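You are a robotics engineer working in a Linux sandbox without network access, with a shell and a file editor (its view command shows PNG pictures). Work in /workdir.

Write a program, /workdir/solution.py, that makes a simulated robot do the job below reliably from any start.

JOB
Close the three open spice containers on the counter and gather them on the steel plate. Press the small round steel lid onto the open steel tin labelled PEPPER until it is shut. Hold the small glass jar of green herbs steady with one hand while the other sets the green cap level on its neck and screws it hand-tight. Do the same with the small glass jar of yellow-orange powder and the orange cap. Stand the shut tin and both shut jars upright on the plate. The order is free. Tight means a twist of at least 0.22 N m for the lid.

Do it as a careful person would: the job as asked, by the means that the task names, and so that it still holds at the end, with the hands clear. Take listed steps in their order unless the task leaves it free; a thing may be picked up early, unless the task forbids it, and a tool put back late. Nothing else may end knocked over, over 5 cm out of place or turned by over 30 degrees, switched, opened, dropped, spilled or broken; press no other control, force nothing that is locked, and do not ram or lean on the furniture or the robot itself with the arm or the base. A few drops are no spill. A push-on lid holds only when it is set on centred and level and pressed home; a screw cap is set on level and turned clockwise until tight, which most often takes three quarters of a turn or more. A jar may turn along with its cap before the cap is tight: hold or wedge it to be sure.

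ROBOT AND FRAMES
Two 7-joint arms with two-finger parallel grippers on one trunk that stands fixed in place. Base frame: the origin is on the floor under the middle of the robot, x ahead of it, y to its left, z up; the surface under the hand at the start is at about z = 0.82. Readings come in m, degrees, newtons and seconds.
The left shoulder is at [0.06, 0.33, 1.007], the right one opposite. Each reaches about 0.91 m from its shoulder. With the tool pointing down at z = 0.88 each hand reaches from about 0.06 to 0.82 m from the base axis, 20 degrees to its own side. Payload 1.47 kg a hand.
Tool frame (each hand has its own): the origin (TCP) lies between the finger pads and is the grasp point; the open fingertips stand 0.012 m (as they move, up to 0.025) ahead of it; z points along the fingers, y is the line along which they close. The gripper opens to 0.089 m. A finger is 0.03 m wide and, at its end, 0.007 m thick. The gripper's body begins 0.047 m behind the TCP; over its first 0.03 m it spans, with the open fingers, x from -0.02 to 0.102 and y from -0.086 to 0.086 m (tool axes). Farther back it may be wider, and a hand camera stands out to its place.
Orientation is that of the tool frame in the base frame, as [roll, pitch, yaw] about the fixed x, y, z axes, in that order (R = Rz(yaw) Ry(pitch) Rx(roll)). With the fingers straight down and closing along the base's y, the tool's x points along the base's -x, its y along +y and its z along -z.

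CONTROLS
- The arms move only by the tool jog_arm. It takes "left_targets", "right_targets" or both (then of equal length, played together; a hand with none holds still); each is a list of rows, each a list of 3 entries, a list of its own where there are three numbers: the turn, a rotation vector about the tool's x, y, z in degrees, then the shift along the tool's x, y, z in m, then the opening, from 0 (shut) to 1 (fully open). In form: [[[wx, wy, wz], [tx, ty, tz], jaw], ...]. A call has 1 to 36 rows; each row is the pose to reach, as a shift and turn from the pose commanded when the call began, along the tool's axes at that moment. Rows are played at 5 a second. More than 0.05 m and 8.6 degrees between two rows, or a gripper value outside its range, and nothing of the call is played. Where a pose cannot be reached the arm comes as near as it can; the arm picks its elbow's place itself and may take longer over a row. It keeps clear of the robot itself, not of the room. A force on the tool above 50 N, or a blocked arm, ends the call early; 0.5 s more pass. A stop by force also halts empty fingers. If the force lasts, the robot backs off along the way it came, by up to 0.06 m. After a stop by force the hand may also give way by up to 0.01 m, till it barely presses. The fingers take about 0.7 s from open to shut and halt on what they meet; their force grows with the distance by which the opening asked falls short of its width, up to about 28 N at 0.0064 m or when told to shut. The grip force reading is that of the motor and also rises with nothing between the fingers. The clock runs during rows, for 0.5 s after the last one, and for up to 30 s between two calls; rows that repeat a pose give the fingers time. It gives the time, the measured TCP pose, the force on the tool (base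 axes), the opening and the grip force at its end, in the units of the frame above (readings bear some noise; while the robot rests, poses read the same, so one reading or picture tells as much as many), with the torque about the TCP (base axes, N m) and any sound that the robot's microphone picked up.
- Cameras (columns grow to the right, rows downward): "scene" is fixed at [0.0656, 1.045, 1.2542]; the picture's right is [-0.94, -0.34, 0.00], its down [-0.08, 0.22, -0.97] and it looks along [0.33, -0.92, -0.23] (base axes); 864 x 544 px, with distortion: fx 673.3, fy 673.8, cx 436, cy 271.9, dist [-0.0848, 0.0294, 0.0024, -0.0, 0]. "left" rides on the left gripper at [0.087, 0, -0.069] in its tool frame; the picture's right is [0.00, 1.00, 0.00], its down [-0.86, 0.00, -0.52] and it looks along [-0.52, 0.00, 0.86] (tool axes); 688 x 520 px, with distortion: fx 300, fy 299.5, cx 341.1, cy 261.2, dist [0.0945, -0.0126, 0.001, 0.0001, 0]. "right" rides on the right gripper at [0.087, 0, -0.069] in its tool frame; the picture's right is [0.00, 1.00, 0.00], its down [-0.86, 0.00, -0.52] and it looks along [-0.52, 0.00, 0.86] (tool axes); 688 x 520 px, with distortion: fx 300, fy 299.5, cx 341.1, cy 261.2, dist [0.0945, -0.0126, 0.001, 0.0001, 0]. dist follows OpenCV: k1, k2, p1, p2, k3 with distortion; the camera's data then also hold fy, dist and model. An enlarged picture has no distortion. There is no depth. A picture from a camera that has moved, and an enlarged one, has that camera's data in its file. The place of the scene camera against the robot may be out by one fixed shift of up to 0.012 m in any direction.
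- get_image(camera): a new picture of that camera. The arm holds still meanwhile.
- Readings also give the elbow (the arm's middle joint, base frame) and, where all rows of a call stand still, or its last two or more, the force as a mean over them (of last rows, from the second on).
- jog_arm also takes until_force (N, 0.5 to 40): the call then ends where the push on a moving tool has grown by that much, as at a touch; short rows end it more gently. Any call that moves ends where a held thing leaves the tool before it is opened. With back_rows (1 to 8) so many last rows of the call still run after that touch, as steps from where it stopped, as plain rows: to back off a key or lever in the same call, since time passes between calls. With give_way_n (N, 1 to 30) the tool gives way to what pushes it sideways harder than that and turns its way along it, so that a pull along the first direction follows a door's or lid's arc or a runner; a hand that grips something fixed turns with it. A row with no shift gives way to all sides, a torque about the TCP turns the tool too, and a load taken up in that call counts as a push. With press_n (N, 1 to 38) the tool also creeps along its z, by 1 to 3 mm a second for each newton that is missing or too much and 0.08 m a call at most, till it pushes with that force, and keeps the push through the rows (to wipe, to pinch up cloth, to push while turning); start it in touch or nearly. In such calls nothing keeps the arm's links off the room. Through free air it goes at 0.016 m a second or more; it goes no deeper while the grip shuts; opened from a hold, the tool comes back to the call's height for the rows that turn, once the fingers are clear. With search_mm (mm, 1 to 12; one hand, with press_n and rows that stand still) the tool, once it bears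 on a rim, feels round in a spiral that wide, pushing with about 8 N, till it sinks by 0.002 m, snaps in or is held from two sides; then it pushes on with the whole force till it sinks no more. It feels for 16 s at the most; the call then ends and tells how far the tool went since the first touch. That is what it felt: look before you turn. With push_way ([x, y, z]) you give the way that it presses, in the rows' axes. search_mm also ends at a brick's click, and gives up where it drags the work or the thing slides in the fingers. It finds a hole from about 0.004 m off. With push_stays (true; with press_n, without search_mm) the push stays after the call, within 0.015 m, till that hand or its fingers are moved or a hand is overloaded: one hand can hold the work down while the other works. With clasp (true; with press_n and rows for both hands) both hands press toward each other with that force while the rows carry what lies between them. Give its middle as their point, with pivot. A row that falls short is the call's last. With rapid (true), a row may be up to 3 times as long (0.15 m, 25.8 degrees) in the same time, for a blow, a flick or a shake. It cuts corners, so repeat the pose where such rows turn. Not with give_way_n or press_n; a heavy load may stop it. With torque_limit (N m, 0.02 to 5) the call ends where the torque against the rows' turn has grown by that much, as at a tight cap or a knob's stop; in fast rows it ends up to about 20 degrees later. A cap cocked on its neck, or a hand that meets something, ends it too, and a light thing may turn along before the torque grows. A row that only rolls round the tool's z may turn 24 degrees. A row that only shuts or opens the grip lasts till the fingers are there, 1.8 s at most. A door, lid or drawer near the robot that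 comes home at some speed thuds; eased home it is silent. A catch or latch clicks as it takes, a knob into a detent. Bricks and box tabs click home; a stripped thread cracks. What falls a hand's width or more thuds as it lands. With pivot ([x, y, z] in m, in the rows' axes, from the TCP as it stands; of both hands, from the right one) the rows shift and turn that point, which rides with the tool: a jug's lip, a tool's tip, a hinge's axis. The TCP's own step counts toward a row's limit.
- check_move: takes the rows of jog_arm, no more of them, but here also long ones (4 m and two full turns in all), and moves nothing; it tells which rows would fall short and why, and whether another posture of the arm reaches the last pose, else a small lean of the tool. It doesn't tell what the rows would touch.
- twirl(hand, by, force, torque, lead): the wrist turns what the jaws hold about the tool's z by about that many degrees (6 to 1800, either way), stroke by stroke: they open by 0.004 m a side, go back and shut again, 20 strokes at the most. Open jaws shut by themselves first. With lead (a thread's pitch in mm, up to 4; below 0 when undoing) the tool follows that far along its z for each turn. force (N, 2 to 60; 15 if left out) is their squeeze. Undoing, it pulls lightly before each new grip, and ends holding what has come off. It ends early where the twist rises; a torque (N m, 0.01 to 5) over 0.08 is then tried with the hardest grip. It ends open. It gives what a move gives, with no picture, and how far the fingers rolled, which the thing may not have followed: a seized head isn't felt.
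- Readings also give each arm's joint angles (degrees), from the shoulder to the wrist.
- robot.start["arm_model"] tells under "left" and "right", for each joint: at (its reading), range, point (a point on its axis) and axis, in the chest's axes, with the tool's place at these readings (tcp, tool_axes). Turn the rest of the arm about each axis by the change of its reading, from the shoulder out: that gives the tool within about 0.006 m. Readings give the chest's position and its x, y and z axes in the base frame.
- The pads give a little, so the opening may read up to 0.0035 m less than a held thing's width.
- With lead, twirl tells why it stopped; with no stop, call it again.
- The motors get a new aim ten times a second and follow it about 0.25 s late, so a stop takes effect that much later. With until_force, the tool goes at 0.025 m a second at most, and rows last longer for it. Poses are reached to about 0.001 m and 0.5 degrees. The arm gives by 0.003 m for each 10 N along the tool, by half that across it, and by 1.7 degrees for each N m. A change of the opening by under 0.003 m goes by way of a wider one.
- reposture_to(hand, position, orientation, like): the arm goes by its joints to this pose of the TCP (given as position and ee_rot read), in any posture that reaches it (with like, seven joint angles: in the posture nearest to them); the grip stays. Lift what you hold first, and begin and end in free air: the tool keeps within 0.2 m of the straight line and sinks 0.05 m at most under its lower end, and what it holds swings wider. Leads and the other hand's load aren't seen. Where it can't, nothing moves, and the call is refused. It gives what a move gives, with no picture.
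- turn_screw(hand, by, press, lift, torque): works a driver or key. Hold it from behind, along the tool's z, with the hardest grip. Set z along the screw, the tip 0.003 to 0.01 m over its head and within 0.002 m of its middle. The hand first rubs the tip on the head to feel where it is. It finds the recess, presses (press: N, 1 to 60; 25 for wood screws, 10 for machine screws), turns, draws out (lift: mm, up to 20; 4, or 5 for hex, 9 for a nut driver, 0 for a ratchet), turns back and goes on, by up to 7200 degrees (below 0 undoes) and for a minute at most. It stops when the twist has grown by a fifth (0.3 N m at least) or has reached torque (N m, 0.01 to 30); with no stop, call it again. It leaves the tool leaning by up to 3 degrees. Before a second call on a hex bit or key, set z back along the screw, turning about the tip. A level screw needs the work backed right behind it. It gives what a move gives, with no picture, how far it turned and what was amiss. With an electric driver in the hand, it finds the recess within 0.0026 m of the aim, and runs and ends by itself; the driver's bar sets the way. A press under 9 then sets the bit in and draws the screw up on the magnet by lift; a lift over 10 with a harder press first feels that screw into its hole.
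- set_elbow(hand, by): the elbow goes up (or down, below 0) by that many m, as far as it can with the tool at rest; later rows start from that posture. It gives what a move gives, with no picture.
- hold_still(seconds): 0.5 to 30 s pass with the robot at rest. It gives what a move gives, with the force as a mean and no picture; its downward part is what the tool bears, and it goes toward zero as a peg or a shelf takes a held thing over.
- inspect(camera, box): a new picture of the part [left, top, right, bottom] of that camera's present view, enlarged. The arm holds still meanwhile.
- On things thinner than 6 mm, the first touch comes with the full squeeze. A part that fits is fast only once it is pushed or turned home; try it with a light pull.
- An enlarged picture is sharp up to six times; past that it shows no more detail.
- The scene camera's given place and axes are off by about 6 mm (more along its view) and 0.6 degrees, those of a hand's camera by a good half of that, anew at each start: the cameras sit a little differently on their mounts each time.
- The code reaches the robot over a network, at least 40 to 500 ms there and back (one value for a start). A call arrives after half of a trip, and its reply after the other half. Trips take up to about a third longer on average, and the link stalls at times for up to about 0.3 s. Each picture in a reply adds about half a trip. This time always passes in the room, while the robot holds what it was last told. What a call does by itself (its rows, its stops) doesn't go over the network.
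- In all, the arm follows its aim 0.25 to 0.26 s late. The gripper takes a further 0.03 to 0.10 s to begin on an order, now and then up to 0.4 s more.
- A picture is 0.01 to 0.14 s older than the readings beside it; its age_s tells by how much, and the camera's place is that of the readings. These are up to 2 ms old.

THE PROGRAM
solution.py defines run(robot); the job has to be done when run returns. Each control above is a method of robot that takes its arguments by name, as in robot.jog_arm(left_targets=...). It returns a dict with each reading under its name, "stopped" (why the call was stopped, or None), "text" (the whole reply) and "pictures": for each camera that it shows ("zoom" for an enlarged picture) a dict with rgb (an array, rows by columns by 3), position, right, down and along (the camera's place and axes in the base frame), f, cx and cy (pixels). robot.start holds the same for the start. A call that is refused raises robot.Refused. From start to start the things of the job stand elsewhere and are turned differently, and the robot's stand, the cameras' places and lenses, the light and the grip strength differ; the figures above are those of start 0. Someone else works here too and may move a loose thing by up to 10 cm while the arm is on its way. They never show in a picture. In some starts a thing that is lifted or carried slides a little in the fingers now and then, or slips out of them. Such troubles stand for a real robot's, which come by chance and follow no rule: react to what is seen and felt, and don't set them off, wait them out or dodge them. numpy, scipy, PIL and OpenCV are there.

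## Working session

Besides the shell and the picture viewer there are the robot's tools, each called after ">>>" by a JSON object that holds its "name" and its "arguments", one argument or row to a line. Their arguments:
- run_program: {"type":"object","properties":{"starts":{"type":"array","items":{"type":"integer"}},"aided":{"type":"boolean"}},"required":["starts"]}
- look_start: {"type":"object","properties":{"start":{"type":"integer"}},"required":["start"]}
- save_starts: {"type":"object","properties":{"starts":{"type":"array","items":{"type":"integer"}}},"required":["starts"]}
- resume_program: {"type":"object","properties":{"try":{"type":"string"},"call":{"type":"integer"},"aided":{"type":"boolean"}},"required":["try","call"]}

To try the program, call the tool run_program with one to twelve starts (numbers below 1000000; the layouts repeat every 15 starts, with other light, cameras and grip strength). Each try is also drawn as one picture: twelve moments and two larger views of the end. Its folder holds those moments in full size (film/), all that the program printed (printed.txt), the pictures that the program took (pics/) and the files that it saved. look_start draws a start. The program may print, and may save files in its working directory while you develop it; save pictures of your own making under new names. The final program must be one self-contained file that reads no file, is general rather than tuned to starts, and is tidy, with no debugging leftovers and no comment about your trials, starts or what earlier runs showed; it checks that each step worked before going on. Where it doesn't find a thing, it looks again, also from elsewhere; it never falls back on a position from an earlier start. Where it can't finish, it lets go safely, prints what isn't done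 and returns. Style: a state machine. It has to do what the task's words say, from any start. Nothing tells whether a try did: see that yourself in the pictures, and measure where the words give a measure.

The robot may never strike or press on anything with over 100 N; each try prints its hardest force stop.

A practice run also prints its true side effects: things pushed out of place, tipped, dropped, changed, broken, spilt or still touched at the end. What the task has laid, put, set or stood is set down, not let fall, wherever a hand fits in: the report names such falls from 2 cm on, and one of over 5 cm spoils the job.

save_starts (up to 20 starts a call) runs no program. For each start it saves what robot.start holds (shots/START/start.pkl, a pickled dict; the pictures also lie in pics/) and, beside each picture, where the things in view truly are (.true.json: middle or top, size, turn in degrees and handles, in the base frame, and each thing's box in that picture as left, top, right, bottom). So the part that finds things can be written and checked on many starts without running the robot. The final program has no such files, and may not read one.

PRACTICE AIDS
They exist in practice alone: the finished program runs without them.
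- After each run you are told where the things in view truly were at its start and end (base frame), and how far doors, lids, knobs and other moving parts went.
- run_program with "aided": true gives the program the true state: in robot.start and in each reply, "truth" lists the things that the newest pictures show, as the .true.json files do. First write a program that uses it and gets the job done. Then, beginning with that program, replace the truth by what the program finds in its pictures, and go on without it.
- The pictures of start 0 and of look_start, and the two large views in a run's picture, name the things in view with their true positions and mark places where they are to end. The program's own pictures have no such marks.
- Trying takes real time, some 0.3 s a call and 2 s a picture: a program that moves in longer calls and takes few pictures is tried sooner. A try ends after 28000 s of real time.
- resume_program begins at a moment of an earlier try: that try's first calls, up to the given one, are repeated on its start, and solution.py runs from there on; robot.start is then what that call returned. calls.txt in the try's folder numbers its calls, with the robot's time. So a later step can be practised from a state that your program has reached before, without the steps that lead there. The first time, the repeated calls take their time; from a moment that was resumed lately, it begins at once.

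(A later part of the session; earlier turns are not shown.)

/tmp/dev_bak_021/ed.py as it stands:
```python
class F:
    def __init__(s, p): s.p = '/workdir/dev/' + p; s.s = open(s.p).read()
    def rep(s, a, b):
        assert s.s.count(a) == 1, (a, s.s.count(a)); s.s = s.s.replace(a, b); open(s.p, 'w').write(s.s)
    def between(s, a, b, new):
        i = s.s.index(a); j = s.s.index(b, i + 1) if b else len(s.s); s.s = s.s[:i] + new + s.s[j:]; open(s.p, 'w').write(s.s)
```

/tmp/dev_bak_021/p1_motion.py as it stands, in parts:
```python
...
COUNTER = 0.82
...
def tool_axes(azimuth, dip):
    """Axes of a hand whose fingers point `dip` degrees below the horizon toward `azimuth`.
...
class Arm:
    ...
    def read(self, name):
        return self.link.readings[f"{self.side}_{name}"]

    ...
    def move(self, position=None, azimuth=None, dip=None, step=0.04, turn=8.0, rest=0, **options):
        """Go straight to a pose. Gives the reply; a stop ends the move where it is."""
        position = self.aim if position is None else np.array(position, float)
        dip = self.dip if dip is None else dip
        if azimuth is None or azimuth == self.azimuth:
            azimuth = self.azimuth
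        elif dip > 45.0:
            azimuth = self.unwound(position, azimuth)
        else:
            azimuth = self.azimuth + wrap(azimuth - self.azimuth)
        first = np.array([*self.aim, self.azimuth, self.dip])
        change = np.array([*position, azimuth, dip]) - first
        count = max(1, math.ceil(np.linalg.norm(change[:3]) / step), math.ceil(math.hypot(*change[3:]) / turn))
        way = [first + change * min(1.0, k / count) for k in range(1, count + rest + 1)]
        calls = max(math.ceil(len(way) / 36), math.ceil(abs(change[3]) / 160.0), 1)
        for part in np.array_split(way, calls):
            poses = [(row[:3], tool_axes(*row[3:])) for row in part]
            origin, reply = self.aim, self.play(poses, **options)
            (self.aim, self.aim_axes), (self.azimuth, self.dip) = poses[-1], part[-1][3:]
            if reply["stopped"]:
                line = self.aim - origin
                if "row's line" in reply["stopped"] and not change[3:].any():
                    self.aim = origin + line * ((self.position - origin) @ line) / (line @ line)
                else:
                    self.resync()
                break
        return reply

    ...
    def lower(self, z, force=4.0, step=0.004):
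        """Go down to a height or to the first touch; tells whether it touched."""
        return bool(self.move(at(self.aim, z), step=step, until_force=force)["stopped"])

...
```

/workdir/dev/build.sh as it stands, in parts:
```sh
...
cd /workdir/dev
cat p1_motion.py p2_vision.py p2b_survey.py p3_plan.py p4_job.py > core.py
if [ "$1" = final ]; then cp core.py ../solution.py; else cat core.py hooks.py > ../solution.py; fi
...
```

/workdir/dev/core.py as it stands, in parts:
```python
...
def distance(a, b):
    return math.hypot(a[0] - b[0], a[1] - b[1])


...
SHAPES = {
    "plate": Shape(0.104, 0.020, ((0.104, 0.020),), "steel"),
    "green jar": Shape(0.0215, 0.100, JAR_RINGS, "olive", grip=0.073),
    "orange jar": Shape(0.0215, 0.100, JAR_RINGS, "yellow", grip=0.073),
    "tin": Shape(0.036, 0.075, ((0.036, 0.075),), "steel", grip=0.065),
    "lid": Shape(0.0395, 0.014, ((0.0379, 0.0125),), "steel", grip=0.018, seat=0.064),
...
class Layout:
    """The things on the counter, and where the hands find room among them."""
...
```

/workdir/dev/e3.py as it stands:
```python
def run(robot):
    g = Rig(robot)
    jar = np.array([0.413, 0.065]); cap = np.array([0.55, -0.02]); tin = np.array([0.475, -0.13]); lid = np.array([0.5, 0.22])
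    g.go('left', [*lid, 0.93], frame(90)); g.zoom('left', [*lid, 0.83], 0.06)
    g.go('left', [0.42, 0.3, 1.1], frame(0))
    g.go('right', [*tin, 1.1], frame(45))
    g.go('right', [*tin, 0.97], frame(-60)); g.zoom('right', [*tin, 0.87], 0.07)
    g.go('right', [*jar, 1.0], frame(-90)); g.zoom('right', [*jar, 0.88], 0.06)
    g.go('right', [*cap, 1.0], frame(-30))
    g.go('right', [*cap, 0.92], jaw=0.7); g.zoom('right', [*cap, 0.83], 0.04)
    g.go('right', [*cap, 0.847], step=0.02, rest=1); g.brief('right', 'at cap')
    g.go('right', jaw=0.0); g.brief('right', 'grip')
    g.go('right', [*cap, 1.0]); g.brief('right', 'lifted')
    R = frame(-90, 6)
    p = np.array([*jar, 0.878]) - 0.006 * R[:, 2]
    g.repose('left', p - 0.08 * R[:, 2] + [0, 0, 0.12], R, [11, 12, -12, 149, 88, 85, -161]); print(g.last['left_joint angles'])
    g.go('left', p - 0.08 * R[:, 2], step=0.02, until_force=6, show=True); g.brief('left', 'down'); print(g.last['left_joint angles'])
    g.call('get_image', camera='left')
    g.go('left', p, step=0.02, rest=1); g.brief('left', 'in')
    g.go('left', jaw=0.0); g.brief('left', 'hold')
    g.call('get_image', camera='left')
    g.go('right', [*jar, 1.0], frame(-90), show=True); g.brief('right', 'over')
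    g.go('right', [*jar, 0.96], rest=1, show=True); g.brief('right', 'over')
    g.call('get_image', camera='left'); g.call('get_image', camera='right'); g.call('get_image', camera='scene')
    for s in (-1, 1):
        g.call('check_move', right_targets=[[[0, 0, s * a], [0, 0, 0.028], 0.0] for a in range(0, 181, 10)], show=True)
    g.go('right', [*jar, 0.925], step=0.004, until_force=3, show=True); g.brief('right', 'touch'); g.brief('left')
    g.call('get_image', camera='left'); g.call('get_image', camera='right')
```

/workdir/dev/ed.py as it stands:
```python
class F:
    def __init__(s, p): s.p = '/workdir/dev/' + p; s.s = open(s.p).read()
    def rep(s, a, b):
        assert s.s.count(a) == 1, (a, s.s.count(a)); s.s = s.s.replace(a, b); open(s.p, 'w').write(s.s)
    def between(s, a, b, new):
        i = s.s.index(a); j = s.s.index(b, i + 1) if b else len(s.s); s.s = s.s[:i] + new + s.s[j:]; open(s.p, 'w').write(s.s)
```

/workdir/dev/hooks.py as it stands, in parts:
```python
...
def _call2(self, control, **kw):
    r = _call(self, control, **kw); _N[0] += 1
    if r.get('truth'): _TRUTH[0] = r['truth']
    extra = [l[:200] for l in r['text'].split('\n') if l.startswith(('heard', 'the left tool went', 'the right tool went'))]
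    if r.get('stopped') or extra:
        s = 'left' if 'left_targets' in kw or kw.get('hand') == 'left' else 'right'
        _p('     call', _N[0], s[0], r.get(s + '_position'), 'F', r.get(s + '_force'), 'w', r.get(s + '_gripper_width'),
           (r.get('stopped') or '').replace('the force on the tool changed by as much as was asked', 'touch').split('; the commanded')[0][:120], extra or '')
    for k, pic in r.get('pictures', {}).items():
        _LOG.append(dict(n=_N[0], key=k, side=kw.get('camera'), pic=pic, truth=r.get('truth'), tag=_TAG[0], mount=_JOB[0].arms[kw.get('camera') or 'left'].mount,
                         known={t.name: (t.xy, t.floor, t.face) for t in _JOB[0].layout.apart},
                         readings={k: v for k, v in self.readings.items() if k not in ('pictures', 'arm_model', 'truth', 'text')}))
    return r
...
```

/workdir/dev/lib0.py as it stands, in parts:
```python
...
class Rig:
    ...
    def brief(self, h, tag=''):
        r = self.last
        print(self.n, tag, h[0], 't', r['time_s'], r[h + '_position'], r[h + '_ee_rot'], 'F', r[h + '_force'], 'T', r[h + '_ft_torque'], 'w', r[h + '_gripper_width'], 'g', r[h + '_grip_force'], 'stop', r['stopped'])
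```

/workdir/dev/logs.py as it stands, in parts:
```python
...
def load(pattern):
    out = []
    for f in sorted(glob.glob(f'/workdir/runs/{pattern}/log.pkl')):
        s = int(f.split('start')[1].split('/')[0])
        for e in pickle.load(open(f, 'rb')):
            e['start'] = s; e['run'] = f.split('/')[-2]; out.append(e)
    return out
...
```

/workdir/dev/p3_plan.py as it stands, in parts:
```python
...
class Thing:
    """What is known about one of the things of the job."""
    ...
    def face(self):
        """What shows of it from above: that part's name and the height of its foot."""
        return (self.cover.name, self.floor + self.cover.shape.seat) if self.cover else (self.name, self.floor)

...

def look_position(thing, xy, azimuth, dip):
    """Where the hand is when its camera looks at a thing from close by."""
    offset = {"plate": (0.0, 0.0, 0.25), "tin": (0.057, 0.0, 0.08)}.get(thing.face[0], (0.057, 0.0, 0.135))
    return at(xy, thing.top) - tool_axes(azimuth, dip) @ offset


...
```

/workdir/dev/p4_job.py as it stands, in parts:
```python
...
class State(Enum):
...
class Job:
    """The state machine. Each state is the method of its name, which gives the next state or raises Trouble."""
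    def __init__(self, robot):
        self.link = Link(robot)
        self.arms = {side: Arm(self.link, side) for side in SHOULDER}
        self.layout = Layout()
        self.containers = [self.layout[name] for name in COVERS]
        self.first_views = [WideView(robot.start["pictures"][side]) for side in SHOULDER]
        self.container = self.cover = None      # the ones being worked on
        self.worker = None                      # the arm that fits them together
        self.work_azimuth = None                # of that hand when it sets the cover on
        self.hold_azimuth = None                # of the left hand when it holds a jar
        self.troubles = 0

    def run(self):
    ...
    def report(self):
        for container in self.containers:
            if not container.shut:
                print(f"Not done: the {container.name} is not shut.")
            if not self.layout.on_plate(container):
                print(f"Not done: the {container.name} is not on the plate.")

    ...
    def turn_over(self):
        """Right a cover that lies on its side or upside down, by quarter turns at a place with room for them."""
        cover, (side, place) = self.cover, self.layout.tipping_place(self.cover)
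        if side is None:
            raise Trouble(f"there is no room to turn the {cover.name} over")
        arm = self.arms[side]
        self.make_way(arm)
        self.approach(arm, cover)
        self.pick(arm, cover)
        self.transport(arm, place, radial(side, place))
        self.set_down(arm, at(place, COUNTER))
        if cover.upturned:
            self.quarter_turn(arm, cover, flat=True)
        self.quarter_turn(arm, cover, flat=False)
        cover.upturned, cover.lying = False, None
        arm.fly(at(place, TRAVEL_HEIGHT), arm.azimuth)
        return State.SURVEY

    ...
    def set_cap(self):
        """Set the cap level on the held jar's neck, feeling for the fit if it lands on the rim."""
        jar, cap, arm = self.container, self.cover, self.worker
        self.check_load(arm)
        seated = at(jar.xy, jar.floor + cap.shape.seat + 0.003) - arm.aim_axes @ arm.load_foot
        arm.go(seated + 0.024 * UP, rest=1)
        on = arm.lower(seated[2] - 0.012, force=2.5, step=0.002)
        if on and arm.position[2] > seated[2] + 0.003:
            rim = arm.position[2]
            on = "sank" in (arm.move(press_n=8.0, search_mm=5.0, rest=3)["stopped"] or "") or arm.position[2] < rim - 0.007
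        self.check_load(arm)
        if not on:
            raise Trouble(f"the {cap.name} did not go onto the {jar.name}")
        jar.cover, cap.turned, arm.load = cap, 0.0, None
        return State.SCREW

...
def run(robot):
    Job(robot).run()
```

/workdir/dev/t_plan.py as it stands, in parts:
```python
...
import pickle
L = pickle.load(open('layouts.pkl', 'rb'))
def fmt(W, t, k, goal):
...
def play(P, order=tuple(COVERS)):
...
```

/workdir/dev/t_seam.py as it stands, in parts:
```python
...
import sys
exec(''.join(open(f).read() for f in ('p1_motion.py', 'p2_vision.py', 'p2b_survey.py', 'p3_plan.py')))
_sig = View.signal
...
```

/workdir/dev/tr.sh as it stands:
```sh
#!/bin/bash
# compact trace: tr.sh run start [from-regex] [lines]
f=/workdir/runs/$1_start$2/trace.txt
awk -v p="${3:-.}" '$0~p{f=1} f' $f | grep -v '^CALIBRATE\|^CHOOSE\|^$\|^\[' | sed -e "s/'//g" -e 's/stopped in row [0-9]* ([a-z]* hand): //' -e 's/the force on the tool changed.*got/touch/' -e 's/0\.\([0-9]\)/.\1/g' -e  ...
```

```bash
cd /workdir/dev; echo == 110; ./tr.sh 026 110 'SLIP .* g' 34 175 | grep -v '^RECOVER\|^SURVEY\|place check\|identify'; echo == 111; ./tr.sh 026 111 'SLIP .* g' 9 175 | grep -v '^RECOVER\|^SURVEY\|place check\|identify'; echo == 114;  ./tr.sh 026 114 'SLIP lid' 22 175 | grep -v '^RECOVER\|^SURVEY\|place check'; echo == 113;  ./tr.sh 026 113 'SLIP lid' 34 175 | grep -v '^RECOVER\|^SURVEY\|place check' | uniq -w 30
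```

```text
== 110
  ** SLIP (shallow grip) lid .005 .0764
   way lid l dip 90 az -15>-9 lifts 0 89 89 89 (.0s)
SET_LID call 85 t 117.7 tin
     call 87 l [.5987, .304, .919] F [.0, .0, -.8] w .0764 touch 
     call 90 l [.615, .3012, .9099] F [.4, -.3, .2] w .0764 touch 
PRESS call 91 t 128.4 tin
   measure call 95 l tin/lid xy [.6149 .301 ] moved .2 rise 1.3 shown 1.00  ERR [-.1  0. ] z .857 tilt 0 yaw 66.0
     call 99 l [.615, .3005, .9248] F [-.2, -.3, .1] w .0268 touch 
     call 100 l [.6156, .3002, .9228] F [-7.0, .3, 2.0] w .0275  [heard: snap]
GATHER call 103 t 143.9 tin
   measure call 105 l plate/plate xy [.6895 .0401] moved .9 rise 1.2 shown 1.00  ERR [-.5  .1] z .83 tilt 0 yaw -9.0
   measure call 108 l tin/lid xy [.615  .3009] moved .2 rise -.2 shown .85  ERR [-0.  -.1] z .857 tilt 0 yaw 66.0
   way tin l dip 68 az -3>-22 lifts 0 0 0 34 34 34 (.0s)
     call 126 l [.6908, .0751, .889] F [-.1, -.5, .2] w .0776 touch 
SIGHT call 137 t 192.7 g jar
   measure call 140 r g jar/g jar xy [ .4738 -.0843] moved 6.5 rise -1.9 shown .91  ERR [-.2 -.3] z .87 tilt 0 yaw -9.0
FETCH call 140 t 196.0 g jar
   measure call 143 r g cap/g cap xy [ .5503 -.0206] moved 1.4 rise -2.0 shown .99  ERR [ .3 -.6] z .829 tilt 0 yaw -9.0
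  ** SLIP (shallow grip) g cap .005 .0393
   way g cap r dip 90 az 2>-40 lifts 114 114 114 (.0s)
HOLD call 156 t 218.8 g jar
SET_CAP call 162 t 234.8 g jar
     call 164 r [.474, -.0846, .9404] F [-.7, .3, .4] w .0389 touch 
     call 165 r [.4712, -.0833, .9403] F [1.8, -8.2, 8.5] w .0389  [the right tool went since the first touch: [-.0028, .0008, .0001]]
  TROUBLE the g cap did not go onto the g jar call 165 {left: ([.4707, -.0782, .8808], .0423), right: ([.4712, -.0833, .9403], .0389)}
   way g cap r dip 90 az -40>32 lifts 114 114 (.0s)
     call 179 r [.5272, -.0312, .8516] F [.1, -.7, 1.2] w .0389 touch 
== 111
  ** SLIP (shallow grip) lid .009 .0764
   way lid l dip 90 az -15>-33 lifts 0 46 89 89 89 (.0s)
SET_LID call 87 t 138.6 tin
     call 89 l [.3866, .1066, .9198] F [-.7, 1.1, 1.8] w .0764 touch 
     call 92 l [.4005, .0981, .91] F [.2, 1.0, 1.1] w .0764 touch 
PRESS call 93 t 149.9 tin
   measure call 97 l tin/lid xy [.4005 .0982] moved .1 rise 1.1 shown 1.00  ERR [-.5 -.8] z .857 tilt 0 yaw 42.0
     call 101 l [.4006, .0977, .9244] F [.0, -.3, 1.0] w .0268 touch 
     call 102 l [.401, .0971, .9229] F [-5.3, 5.3, 2.2] w .0276  [heard: snap]
== 114
  ** SLIP lid at [.3878 .1278 .933 ] w .0763 -> .0001 call 87
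     call 88 l [.3873, .1283, .9333] F [.4, .2, .2] w .0001 touch 
     call 89 l [.3901, .1266, .9344] F [.0, -1.4, -.1] w .0001 the held thing left the tool 
  TROUBLE the lid has slipped out of the fingers call 89 {left: ([.3901, .1266, .9344], .0001), right: ([.3599, -.5003, 1.15], .0888)}
     call 93 l [.3909, .1253, .9528] F [-.2, -.1, 2.0] w .0001 the held thing left the tool 
   identify {plate: [.639, .089], g jar: [.468, -.08], o jar: [.428, -.295], tin: [.393, .125], lid: [.391, .126], g cap: [.498, .029], o cap: [.529, -.17]} False
   identify {plate: [.639, .089], g jar: [.467, -.084], o jar: [.428, -.295], tin: [.393, .125], lid: [.386, .128, .8889999999999999], g cap: [.5, .029], o cap: [.53, -.17]} F
   identify {plate: [.639, .089], g jar: [.467, -.084], o jar: [.428, -.293], tin: [.393, .125], lid: [.388, .127, .8889999999999999], g cap: [.5, .029], o cap: [.531, -.171]}
   identify {plate: [.639, .089], g jar: [.467, -.081], o jar: [.426, -.295], tin: [.393, .125], lid: [.388, .128, .8889999999999999], g cap: [.5, .028], o cap: [.53, -.171]} 
TAKE_OFF call 121 t 209.2 tin
   measure call 126 r lid/lid xy [.3862 .1286] moved 1.9 rise -4.5 shown .72  ERR [ 1.2 -1.4] z .899 tilt 18 yaw -105.0
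  TROUBLE the lid is not between the fingers call 130 {left: ([.3605, .4994, 1.15], .089), right: ([.3867, .1288, .9072], .0159)}
   identify {plate: [.639, .089], g jar: [.469, -.083], o jar: [.427, -.296], tin: [.418, .106], lid: [.386, .129, .8889999999999999], g cap: [.501, .028], o cap: [.531, -.17]
   identify {plate: [.639, .089], g jar: [.47, -.085], o jar: [.426, -.293], tin: [.418, .107], lid: [.386, .129, .8889999999999999], g cap: [.5, .029], o cap: [.532, -.171]} 
   identify {plate: [.639, .089], g jar: [.469, -.083], o jar: [.426, -.291], tin: [.418, .107], lid: [.386, .129, .8889999999999999], g cap: [.5, .029], o cap: [.531, -.17]} 
   identify {plate: [.639, .089], g jar: [.469, -.083], o jar: [.425, -.295], tin: [.418, .107], lid: [.386, .129, .8889999999999999], g cap: [.5, .028], o cap: [.53, -.171]} 
TAKE_OFF call 161 t 304.7 tin
   measure call 166 l lid/lid xy [.3796 .1336] moved 8.3 rise -.6 shown .16 REJECTED [None, np.True_] ERR [-25.4 -3.4] z .86 tilt 90 yaw -124.0
== 113
  ** SLIP lid at [.4606 .1474 .9354] w .0765 -> .0001 call 93
     call 94 l [.4594, .1473, .9359] F [.2, -.6, 1.2] w .0001 touch 
     call 97 l [.4723, .1385, .9338] F [-.6, .0, 1.3] w .0001 touch 
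  TROUBLE the lid has slipped call 97 {left: ([.4723, .1385, .9338], .0001), right: ([.3602, -.5, 1.1497], .0889)}
   identify {plate: [.64, .089], g jar: [.346, .102], o jar: [.585, -.32], tin: [.462, .122], lid: [.471, .139], g cap: [.499, .029], o cap: [.531, -.171]} False
   identify {plate: [.64, .09], g jar: [.346, .102], o jar: [.589, -.322], tin: [.462, .122], lid: [.471, .139], g cap: [.501, .03], o cap: [.53, -.171]} False
   identify {plate: [.64, .089], g jar: [.361, .105], o jar: [.588, -.322], tin: [.462, .122], lid: [.471, .139], g cap: [.5, .029], o cap: [.53, -.171]} False
   identify {plate: [.64, .09], g jar: [.36, .102], o jar: [.587, -.322], tin: [.462, .122], lid: [.471, .139], g cap: [.5, .029], o cap: [.53, -.17]} False
MAKE_ROOM call 128 t 217.4 tin
   measure call 135 r tin/tin xy [.4624 .1223] moved .5 rise .8 shown 1.00  ERR [.4 .3] z .857 tilt 0 yaw 64.0
   way tin r dip 90 az 48>58 lifts 28 28 28 (.0s)
     call 146 r [.4009, .2214, .8846] F [-1.1, -.2, .1] w .0697 touch 
GAUGE call 151 t 279.2 tin
   measure call 154 l tin/tin xy [.3996 .2207] moved .7 rise -.1 shown 1.00  ERR [-.4 -.3] z .857 tilt 0 yaw 73.0
   flats tin 28.5 ERR .5
FETCH call 172 t 311.0 tin
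   measure call 177 l lid/lid xy [.4847 .1373] moved 13.6 rise -2.4 shown .03 REJECTED  ERR [9.7 45.3] z .858 tilt 97 yaw 51.0
  TROUBLE the lid is not where it was seen call 177 {left: ([.4191, .164, .9682], .0889), right: ([.3598, -.5002, 1.15], .0888)}
   identify {plate: [.64, .089], g jar: [.346, .102], o jar: [.585, -.32], tin: [.399, .221], lid: [.471, .139, LOST], g cap: [.499, .029], o cap: [.53, -.171]} False
  TROUBLE cannot see the lid call 208 {left: ([.36, .1499, 1.2199], .0889), right: ([.3597, -.1499, 1.2201], .0888)}
   identify {plate: [.639, .09], g jar: [.347, .101], o jar: [.585, -.32], tin: [.398, .219], lid: [.471, .139, LOST], g cap: [.502, .029], o cap: [.53, -.171]} False
   identify {plate: [.64, .09], g jar: [.347, .101], o jar: [.589, -.322], tin: [.399, .22], lid: [.471, .139, LOST], g cap: [.5, .03], o cap: [.53, -.171]} False
   identify {plate: [.639, .09], g jar: [.352, .103], o jar: [.588, -.322], tin: [.399, .219], lid: [.471, .139, LOST], g cap: [.5, .029], o cap: [.53, -.172]} False
MAKE_ROOM call 240 t 465.2 g jar
```

```bash
cd /workdir/dev; cat > fuzz.py <<'EOF'
import sys, pickle, traceback, collections, io, contextlib, time
exec(''.join(open(f).read() for f in ('p1_motion.py', 'p2_vision.py', 'p2b_survey.py', 'p3_plan.py', 'p4_job.py')))
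L = pickle.load(open('layouts.pkl', 'rb'))
class Fake:
    class Refused(Exception): pass
    def __init__(s, rng, p):
        s.rng, s.p = rng, p; s.n = 0
        s.pos = {'left': np.array([.35, .17, 1.16]), 'right': np.array([.37, -.14, 1.18])}
        s.R = {k: tool_axes(0, 90) for k in s.pos}; s.w = {k: .089 for k in s.pos}; s.start = s.reply(None); s.start['pictures'] = {'left': 0, 'right': 0}
    def reply(s, stopped):
        s.n += 1
        if s.n > 30000: raise RuntimeError('endless')
        r = {'stopped': stopped, 'text': 'snap' if s.rng.random() < .5 else '', 'pictures': {'left': 0, 'right': 0, 'zoom': 0}}
        t = s.rng.choice([0, .1, .4], p=[.5, .2, .3])
        for k in s.pos:
            r.update({k + '_position': s.pos[k].tolist(), k + '_ee_rot': Rotation.from_matrix(s.R[k]).as_euler('xyz', degrees=True).tolist(),
                      k + '_gripper_width': s.w[k], k + '_joint angles': [0] * 6 + [0], k + '_ft_torque': [0, 0, t * (1 if k == 'right' else -1)]})
        return r
    def jog_arm(s, left_targets=None, right_targets=None, until_force=None, **kw):
        k, rows = ('left', left_targets) if left_targets else ('right', right_targets)
        assert 1 <= len(rows) <= 36
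        prev = (np.zeros(3), Rotation.identity())
        for w, t, j in rows:
            assert np.isfinite([*w, *t, j]).all() and 0 <= j <= 1, (w, t, j)
            r = Rotation.from_rotvec(w, degrees=True); d = (prev[1].inv() * r).as_rotvec(degrees=True)
            assert np.linalg.norm(t - prev[0]) <= .05 and (np.linalg.norm(d) <= 8.6 or (np.linalg.norm(d[:2]) < .01 and abs(d[2]) <= 24)), ('ROW', d, t - prev[0]); prev = (np.array(t), r)
        if s.rng.random() < s.p * .02: raise s.Refused('no')
        stopped, row = None, rows[-1]
        caller = {f.name for f in traceback.extract_stack(limit=5)}
        touch = until_force and 'lower' in caller and 'transport' not in caller
        if s.rng.random() < (1 - s.p if touch else s.p * .2 if until_force else s.p * .03):
            stopped = s.rng.choice(["touch; the commanded pose now lies on the row's line", 'the held thing left the tool', 'force'], p=[.96, .02, .02] if until_force else [0, .6, .4])
            row = rows[int(len(rows) * .7)] if s.rng.random() > s.p else rows[s.rng.integers(len(rows))]
        if 'search_mm' in kw and s.rng.random() < .8: stopped = 'it sank'
        s.pos[k] = s.pos[k] + s.R[k] @ row[1]; s.R[k] = s.R[k] @ Rotation.from_rotvec(row[0], degrees=True).as_matrix()
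        s.w[k] = row[2] * .089 if row[2] else s.rng.choice([0, .04], p=[.3, .7])
        return s.reply(stopped)
    def reposture_to(s, hand, position, orientation, like):
        if s.rng.random() < s.p * .1: raise s.Refused('no')
        s.pos[hand] = np.array(position); s.R[hand] = Rotation.from_euler('xyz', orientation, degrees=True).as_matrix(); return s.reply(None)
    def get_image(s, camera): return s.reply(None)
    def inspect(s, camera, box):
        assert box[0] < box[2] and box[1] < box[3], box
        return s.reply(None)
class View:
    def __init__(s, *a): pass
    def plain(s): return 0
    def project(s, p): return p
WideView = View
def sample(*a): return 1.0
seen = collections.Counter(); errors = collections.Counter()
for name in [s.name.lower() for s in State if s is not State.DONE]:
    def wrapped(self, f=getattr(Job, name), name=name): seen[name] += 1; return f(self)
    setattr(Job, name, wrapped)
t0 = time.time()
for seed in range(int(sys.argv[1]), 10 ** 6):
    if time.time() - t0 > float(sys.argv[2]): break
    rng = np.random.default_rng(seed); p = rng.choice([.02, .06, .15]); P = L[seed % 15]
    def candidates(views, name, floor=COUNTER):
        things = [t for t in job.layout.apart if t.face[0] == name] or [job.layout[name]]
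        t = things[0]; xy = np.array(P[t.name]) if t.xy is None else t.xy
        if rng.random() < (.7 if t.strayed else p * .2): xy = xy + rng.uniform(-.08, .08, 2)
        return [(rng.uniform(0, .4) if rng.random() < p else .8, xy + rng.normal(0, .002, 2))]
    def fit_resting(view, shape, guess, *a, **k): return guess[:2] + rng.normal(0, .0007, 2), 0.0, 0.1 if rng.random() < p * .5 else .9
    def fit_cover(view, shape, guess):
        r = rng.random(); return *fit_resting(view, shape, guess), 30.0 if r < p and shape.colour != 'steel' else None, r > 1 - p
    Thing.fills = lambda s, w: rng.random() > p * .1
    try:
        job = Job(Fake(rng, p))
        with contextlib.redirect_stdout(io.StringIO()) as out: job.run()
        seen['runs'] += 1; seen['done'] += 'Not done' not in out.getvalue(); seen['holding'] += any(a.load for a in job.arms.values())
    except Exception as e:
        tb = traceback.extract_tb(e.__traceback__); key = ' > '.join(f.name for f in tb[2:]) + ': ' + repr(e)[:110]
        errors[key[:200]] += 1
print(dict(seen)); [print(n, k) for k, n in errors.most_common(12)]
EOF
(python fuzz.py 0 270 > /tmp/o1 2>&1 & python fuzz.py 5000 270 > /tmp/o2 2>&1; wait); cat /tmp/o1 /tmp/o2 | cut -c1-420
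```

```text
<string>:179: RuntimeWarning: invalid value encountered in divide
{'survey': 196, 'calibrate': 186, 'choose': 211, 'gauge': 42, 'fetch': 60, 'recover': 194, 'make_room': 69, 'sight': 34, 'hold': 12, 'set_cap': 8, 'screw': 8, 'gather': 41, 'turn_over': 19, 'runs': 7, 'done': 1, 'holding': 0, 'set_lid': 5, 'press': 5, 'review': 1, 'take_off': 2}
2 wrapped > recover > put_aside > let_go > set_opening > play > call > jog_arm: AssertionError(([0.0, 0.0, 0.0], [nan, nan, nan], 0.6853932584269663))
1 wrapped > recover > put_aside > let_go > set_opening > play > call > jog_arm: AssertionError(([0.0, 0.0, 0.0], [nan, nan, nan], 1.0))
{'survey': 101, 'calibrate': 99, 'choose': 115, 'gauge': 12, 'fetch': 29, 'recover': 96, 'turn_over': 10, 'sight': 18, 'make_room': 43, 'hold': 6, 'set_cap': 5, 'screw': 5, 'take_off': 1, 'gather': 28, 'runs': 4, 'done': 0, 'holding': 0, 'set_lid': 3, 'press': 4, 'review': 1}
```

```bash
cd /workdir/dev; python - <<'EOF'
from ed import F
f = F('p1_motion.py')
f.rep('''if "row's line" in reply["stopped"] and not change[3:].any():''', '''if "row's line" in reply["stopped"] and line.any() and not change[3:].any():''')
f = F('fuzz.py')
f.rep("p = rng.choice([.02, .06, .15])", "p = rng.choice([.01, .03, .08])")
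f.rep("seen = collections.Counter(); errors", """_hm = Layout.helpful_move; slow = []
def hm(s, c):
    t = time.process_time(); r = _hm(s, c); slow.append(round(time.process_time() - t, 1)); return r
Layout.helpful_move = hm
seen = collections.Counter(); errors""")
f.rep("print(dict(seen));", "print(dict(seen), sorted(slow)[-8:], len(slow), sum(slow));")
EOF
(python fuzz.py 0 520 > /tmp/o1 2>&1 & python fuzz.py 5000 520 > /tmp/o2 2>&1; wait); cat /tmp/o1 /tmp/o2 | cut -c1-520
```

```text
Still running in the background as job /tmp/bash_jobs.1000/e114838beee3 (pid 6783).
```

```bash
cat /tmp/bash_jobs.1000/e114838beee3/stdout
```

```text
{'survey': 341, 'calibrate': 332, 'choose': 385, 'gauge': 46, 'fetch': 132, 'recover': 322, 'set_lid': 12, 'press': 11, 'gather': 113, 'make_room': 104, 'sight': 103, 'turn_over': 15, 'hold': 29, 'set_cap': 16, 'screw': 19, 'runs': 13, 'done': 0, 'holding': 0, 'review': 2} [12.3, 12.5, 12.7, 14.1, 14.2, 14.4, 16.4, 24.0] 104 526.5
{'survey': 276, 'calibrate': 271, 'choose': 311, 'gauge': 37, 'fetch': 95, 'recover': 269, 'set_lid': 9, 'press': 10, 'gather': 96, 'make_room': 100, 'sight': 68, 'take_off': 4, 'runs': 11, 'done': 0, 'holding': 0, 'hold': 24, 'set_cap': 16, 'screw': 21, 'turn_over': 3, 'review': 1} [15.3, 15.6, 17.1, 17.3, 22.0, 24.3, 25.0, 27.9] 100 502.6
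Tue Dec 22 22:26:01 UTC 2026
```

```bash
cd /workdir/dev; cat > t_rand.py <<'EOF'
from t_plan import *
import collections
if len(sys.argv) == 1:
    for s, P in L.items():
        sh = np.array(P['lid']) - (.45, .27)
        g = min((distance(P[a], P[b]) - SHAPES[a].radius - SHAPES[b].radius, a, b) for a, b in itertools.combinations(P, 2))
        print(s, sh.round(2), {k[:7]: (np.array(P[k]) - sh).round(2).tolist() for k in ('plate', 'tin', 'green jar', 'orange jar')}, round(g[0], 3), g[1:])
    sys.exit()
t0 = time.time(); C = collections.Counter()
for seed in range(int(sys.argv[1]), 10 ** 6):
    if time.time() - t0 > float(sys.argv[2]): break
    rng = np.random.default_rng(seed); sh = rng.choice([-.05, 0, .05], 2)
    while True:
        P = {'plate': (.64, .09) if rng.random() < .7 else (rng.uniform(.58, .65), rng.uniform(-.05, .25)), 'lid': (.45, .27), 'green cap': (.5, .03), 'orange cap': (.53, -.17),
             'tin': (rng.uniform(.37, .6), rng.uniform(-.1, .38)), 'green jar': (rng.uniform(.35, .6), rng.uniform(-.2, .15)), 'orange jar': (rng.uniform(.34, .61), rng.uniform(-.46, -.1))}
        if all(distance(P[a], P[b]) - SHAPES[a].radius - SHAPES[b].radius > (.035 if 'plate' not in (a, b) else .02) for a, b in itertools.combinations(P, 2)): break
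    P = {k: np.array(v) + sh for k, v in P.items()}
    ok, out = play(P); C[ok, sum('MOVE' in o for o in out)] += 1
    if not ok: print(seed, {k: v.round(2).tolist() for k, v in P.items()}, [o.split(' [')[0] for o in out])
print(sorted(C.items()))
EOF
python t_rand.py; (python t_rand.py 0 400 > /tmp/o1 2>&1 & python t_rand.py 5000 400 > /tmp/o2 2>&1; wait); cat /tmp/o1 /tmp/o2 | cut -c1-400 | head -40
```

```text
0 [0.05 0.  ] {'plate': [0.64, 0.04], 'tin': [0.38, 0.12], 'green j': [0.38, -0.0], 'orange ': [0.39, -0.29]} 0.019 ('plate', 'green cap')
1 [-0.05  0.05] {'plate': [0.64, 0.09], 'tin': [0.41, 0.09], 'green j': [0.41, -0.08], 'orange ': [0.46, -0.32]} 0.029 ('plate', 'green cap')
2 [ 0.   -0.05] {'plate': [0.64, 0.09], 'tin': [0.4, 0.06], 'green j': [0.44, -0.07], 'orange ': [0.39, -0.45]} 0.029 ('plate', 'green cap')
3 [0.05 0.  ] {'plate': [0.64, 0.09], 'tin': [0.46, 0.16], 'green j': [0.54, -0.09], 'orange ': [0.5, -0.32]} 0.029 ('plate', 'green cap')
4 [0.   0.05] {'plate': [0.64, 0.09], 'tin': [0.58, 0.29], 'green j': [0.43, -0.04], 'orange ': [0.4, -0.39]} 0.029 ('plate', 'green cap')
5 [ 0.05 -0.05] {'plate': [0.64, 0.09], 'tin': [0.56, 0.35], 'green j': [0.42, -0.03], 'orange ': [0.5, -0.33]} 0.029 ('plate', 'green cap')
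6 [0. 0.] {'plate': [0.64, 0.09], 'tin': [0.4, 0.1], 'green j': [0.52, -0.1], 'orange ': [0.49, -0.26]} 0.029 ('plate', 'green cap')
7 [ 0.   -0.05] {'plate': [0.64, 0.09], 'tin': [0.52, 0.36], 'green j': [0.5, -0.11], 'orange ': [0.46, -0.32]} 0.029 ('green jar', 'orange cap')
8 [0. 0.] {'plate': [0.64, 0.09], 'tin': [0.47, 0.14], 'green j': [0.36, 0.1], 'orange ': [0.59, -0.33]} 0.029 ('plate', 'green cap')
9 [0. 0.] {'plate': [0.64, 0.09], 'tin': [0.39, 0.12], 'green j': [0.47, -0.08], 'orange ': [0.42, -0.29]} 0.029 ('plate', 'green cap')
10 [0.05 0.  ] {'plate': [0.64, 0.09], 'tin': [0.46, 0.12], 'green j': [0.49, -0.07], 'orange ': [0.39, -0.31]} 0.029 ('plate', 'green cap')
11 [ 0.05 -0.05] {'plate': [0.64, 0.09], 'tin': [0.42, -0.08], 'green j': [0.36, 0.12], 'orange ': [0.46, -0.34]} 0.029 ('plate', 'green cap')
12 [ 0.   -0.05] {'plate': [0.64, 0.09], 'tin': [0.42, 0.14], 'green j': [0.55, -0.09], 'orange ': [0.42, -0.12]} 0.029 ('plate', 'green cap')
13 [0.   0.05] {'plate': [0.64, 0.22], 'tin': [0.58, 0.03], 'green j': [0.38, 0.05], 'orange ': [0.35, -0.24]} 0.027 ('tin', 'green cap')
14 [0.   0.05] {'plate': [0.64, 0.09], 'tin': [0.56, 0.26], 'green j': [0.43, -0.04], 'orange ': [0.43, -0.19]} 0.029 ('plate', 'green cap')
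91 {'plate': [0.64, 0.11], 'lid': [0.5, 0.22], 'green cap': [0.55, -0.02], 'orange cap': [0.58, -0.22], 'tin': [0.57, -0.11], 'green jar': [0.46, -0.15], 'orange jar': [0.5, -0.24]} ['stuck tin']
[((False, 0), 1), ((True, 0), 85), ((True, 1), 85), ((True, 2), 18), ((True, 3), 1)]
5114 {'plate': [0.69, 0.04], 'lid': [0.5, 0.22], 'green cap': [0.55, -0.02], 'orange cap': [0.58, -0.22], 'tin': [0.63, -0.12], 'green jar': [0.5, -0.13], 'orange jar': [0.5, -0.24]} ['stuck tin']
[((False, 0), 1), ((True, 0), 85), ((True, 1), 92), ((True, 2), 13)]
```

```bash
cd /workdir/dev; cat build.sh; wc -l p*.py
```

```text
#!/bin/bash
cd /workdir/dev
cat p1_motion.py p2_vision.py p2b_survey.py p3_plan.py p4_job.py > core.py
if [ "$1" = final ]; then cp core.py ../solution.py; else cat core.py hooks.py > ../solution.py; fi
python -m py_compile ../solution.py && python -m pyflakes core.py 2>/dev/null; wc -l ../solution.py
  237 p1_motion.py
  175 p2_vision.py
   89 p2b_survey.py
  371 p3_plan.py
  595 p4_job.py
   13 plans1.py
    9 plans2.py
 1489 total
```

```bash
cd /workdir/dev; cat p1_motion.py
```

```text
"""Close the pepper tin and the two spice jars, and stand all three on the steel plate."""
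import math
from dataclasses import dataclass, replace
from enum import Enum, auto
from itertools import groupby

import cv2
import numpy as np
from scipy.optimize import least_squares
from scipy.spatial import ConvexHull
from scipy.spatial.transform import Rotation

COUNTER = 0.82
UP = np.array([0.0, 0.0, 1.0])
SHOULDER = {"left": np.array([0.06, 0.33, 1.007]), "right": np.array([0.06, -0.33, 1.007])}
OUTWARD = {"left": 1.0, "right": -1.0}
FULL_OPENING, EMPTY = 0.089, 0.01               # of the fingers; narrower than EMPTY they hold nothing
TRAVEL_HEIGHT = 0.975                           # at this height an empty hand clears the jars
DOWN = 90.0                                     # dip of a hand that points straight down


class Trouble(Exception):
    """A step did not work out."""


# ---------------------------------------------------------------- geometry

def wrap(degrees):
    return (degrees + 180.0) % 360.0 - 180.0


def heading(degrees):
    return np.array([math.cos(math.radians(degrees)), math.sin(math.radians(degrees))])


def bearing(vector):
    return math.degrees(math.atan2(vector[1], vector[0]))


def at(xy, z):
    return np.array([xy[0], xy[1], z], float)


def distance(a, b):
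    return math.hypot(a[0] - b[0], a[1] - b[1])


def tool_axes(azimuth, dip):
    """Axes of a hand whose fingers point `dip` degrees below the horizon toward `azimuth`.

    The fingers close level. The camera is on top, or toward the azimuth if they point straight down.
    """
    ahead, sin, cos = at(heading(azimuth), 0.0), math.sin(math.radians(dip)), math.cos(math.radians(dip))
    x, z = sin * ahead + cos * UP, cos * ahead - sin * UP
    return np.column_stack([x, np.cross(z, x), z])


def radial(side, xy):
    """Azimuth from a shoulder to a place."""
    return bearing(np.asarray(xy)[:2] - SHOULDER[side][:2])


def tip_length(opening):
    """How far the fingertips stand ahead of the TCP; the fingers swing on links."""
    return math.sqrt(0.0547 ** 2 - (opening / 2 - 0.0095) ** 2) - 0.030


def reaches(side, position, azimuth, dip=DOWN):
    """Whether a hand that points about down gets to this pose with some reach and wrist roll to spare."""
    wrist = position - 0.247 * tool_axes(azimuth, dip)[:, 2] - SHOULDER[side]
    out = math.hypot(wrist[0], wrist[1]) - 0.076
    roll = abs(wrap(azimuth - radial(side, position)))
    return out > 0.15 and math.hypot(out, wrist[2]) < 0.632 and roll <= (150.0 if dip == DOWN else 60.0)


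def upright_posture(side, xy):
    """Rough joint angles, elbow up, of an arm whose hand points down."""
    return [-OUTWARD[side] * radial(side, xy), -22.0, 0.0, 110.0, 0.0, 80.0, 0.0]


def level_posture(xy):
    """Rough joint angles, elbow up, of the left arm when its hand lies level and points to the right."""
    stretch = distance(xy, SHOULDER["left"]) - 0.55
    return [-radial("left", xy) - 22.0, 18.0 + 120.0 * stretch, 0.0, 128.0 - 200.0 * stretch, 110.0, 72.0, -155.0]


# ---------------------------------------------------------------- arms

class Link:
    """The robot and its latest readings."""

    def __init__(self, robot):
        self.robot = robot
        self.readings = robot.start

    def call(self, control, **arguments):
        try:
            reply = getattr(self.robot, control)(**arguments)
        except self.robot.Refused as refusal:
            raise Trouble(f"{control} was refused: {refusal}") from refusal
        if "left_position" in reply:
            self.readings = reply
        return reply

    def heard(self, sound):
        """Whether the last move made this sound."""
        return sound in self.readings["text"]


class Arm:
    """One arm, moved by poses in the base frame: position, azimuth and dip."""

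    def __init__(self, link, side):
        self.link, self.side = link, side
        self.opening = FULL_OPENING
        self.mount = None                       # how far its camera sits off its given place, in tool axes
        self.load = None                        # the thing that it carries
        self.load_foot = None                   # the middle of that thing's foot, in tool axes
        self.resync()

    def read(self, name):
        return self.link.readings[f"{self.side}_{name}"]

    @property
    def position(self):
        return np.array(self.read("position"))

    @property
    def axes(self):
        return Rotation.from_euler("xyz", self.read("ee_rot"), degrees=True).as_matrix()

    @property
    def load_place(self):
        return self.position + self.axes @ self.load_foot

    def resync(self):
        """Take the measured pose for the commanded one."""
        self.aim, self.aim_axes = self.position, self.axes
        self.azimuth = bearing(self.aim_axes[:, 1]) + 90.0
        fingers = self.aim_axes[:, 2]
        self.dip = math.degrees(math.atan2(-fingers[2], fingers[:2] @ heading(self.azimuth)))

    def play(self, poses, **options):
        """Play (position, axes) poses as the rows of one call."""
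        rows = [[Rotation.from_matrix(self.aim_axes.T @ axes).as_rotvec(degrees=True).tolist(),
                 (self.aim_axes.T @ (position - self.aim)).tolist(),
                 self.opening / FULL_OPENING] for position, axes in poses]
        return self.link.call("jog_arm", **{f"{self.side}_targets": rows}, **options)

    def unwound(self, position, azimuth):
        """The value of this azimuth that the wrist gets to without running into its stop."""
        roll = OUTWARD[self.side] * self.read("joint angles")[6]
        now = roll + wrap(self.azimuth - radial(self.side, self.aim) - roll)
        swing = wrap(radial(self.side, position) - radial(self.side, self.aim))
        return self.azimuth + swing + wrap(azimuth - radial(self.side, position)) - now

    def move(self, position=None, azimuth=None, dip=None, step=0.04, turn=8.0, rest=0, **options):
        """Go straight to a pose. Gives the reply; a stop ends the move where it is."""
        position = self.aim if position is None else np.array(position, float)
        dip = self.dip if dip is None else dip
        if azimuth is None or azimuth == self.azimuth:
            azimuth = self.azimuth
        elif dip > 45.0:
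            azimuth = self.unwound(position, azimuth)
        else:
            azimuth = self.azimuth + wrap(azimuth - self.azimuth)
        first = np.array([*self.aim, self.azimuth, self.dip])
        change = np.array([*position, azimuth, dip]) - first
        count = max(1, math.ceil(np.linalg.norm(change[:3]) / step), math.ceil(math.hypot(*change[3:]) / turn))
        way = [first + change * min(1.0, k / count) for k in range(1, count + rest + 1)]
        calls = max(math.ceil(len(way) / 36), math.ceil(abs(change[3]) / 160.0), 1)
        for part in np.array_split(way, calls):
            poses = [(row[:3], tool_axes(*row[3:])) for row in part]
            origin, reply = self.aim, self.play(poses, **options)
            (self.aim, self.aim_axes), (self.azimuth, self.dip) = poses[-1], part[-1][3:]
            if reply["stopped"]:
                line = self.aim - origin
                if "row's line" in reply["stopped"] and line.any() and not change[3:].any():
                    self.aim = origin + line * ((self.position - origin) @ line) / (line @ line)
                else:
                    self.resync()
                if "left the tool" not in reply["stopped"]:
                    break
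                if self.load:
                    raise Trouble(f"the {self.load.name} has slipped out of the fingers")
                return self.move(position, azimuth, dip, step, turn, rest, **options)
        return reply

    def near_aim(self, metres, degrees):
        turn = Rotation.from_matrix(self.aim_axes.T @ self.axes).magnitude()
        return np.linalg.norm(self.position - self.aim) < metres and math.degrees(turn) < degrees

    def go(self, position=None, azimuth=None, dip=None, **options):
        """A move through free air that has to arrive."""
        position = self.aim if position is None else position
        azimuth, dip = self.azimuth if azimuth is None else azimuth, self.dip if dip is None else dip
        for _ in range(3):
            stopped = self.move(position, azimuth, dip, **options)["stopped"]
            if stopped:
                raise Trouble(f"the {self.side} hand was {stopped}")
            if not self.near_aim(0.0025, 1.0):
                self.move(rest=1)
            if self.near_aim(0.0025, 1.0):
                return
            self.resync()
        raise Trouble(f"the {self.side} hand falls short of its goal")

    def rise(self):
        if self.aim[2] < TRAVEL_HEIGHT - 0.005:
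            self.go(at(self.aim, TRAVEL_HEIGHT), step=0.03)

    def fly(self, position, azimuth, dip=DOWN):
        """Go to a pose by way of a height that clears everything on the counter."""
        self.rise()
        if position[2] < TRAVEL_HEIGHT - 0.005:
            self.go(at(position, TRAVEL_HEIGHT), azimuth, dip)
        self.go(position, azimuth, dip, rest=1)

    def lower(self, z, force=4.0, step=0.004):
        """Go down to a height or to the first touch; tells whether it touched."""
        return bool(self.move(at(self.aim, z), step=step, until_force=force)["stopped"])

    def set_opening(self, opening):
        """Open or shut the fingers; gives the width that they then read."""
        self.opening = min(opening, FULL_OPENING)
        self.play([(self.aim, self.aim_axes)])
        return self.read("gripper_width")

    def repose(self, position, azimuth, dip, like):
        """Change to another posture by the joints, in free air."""
        angles = Rotation.from_matrix(tool_axes(azimuth, dip)).as_euler("xyz", degrees=True)
        reply = self.link.call("reposture_to", hand=self.side, position=list(map(float, position)),
                               orientation=angles.tolist(), like=list(map(float, like)))
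        self.resync()
        if reply["stopped"] or np.linalg.norm(self.position - position) > 0.01:
            raise Trouble(f"the {self.side} arm did not get into its posture")
```

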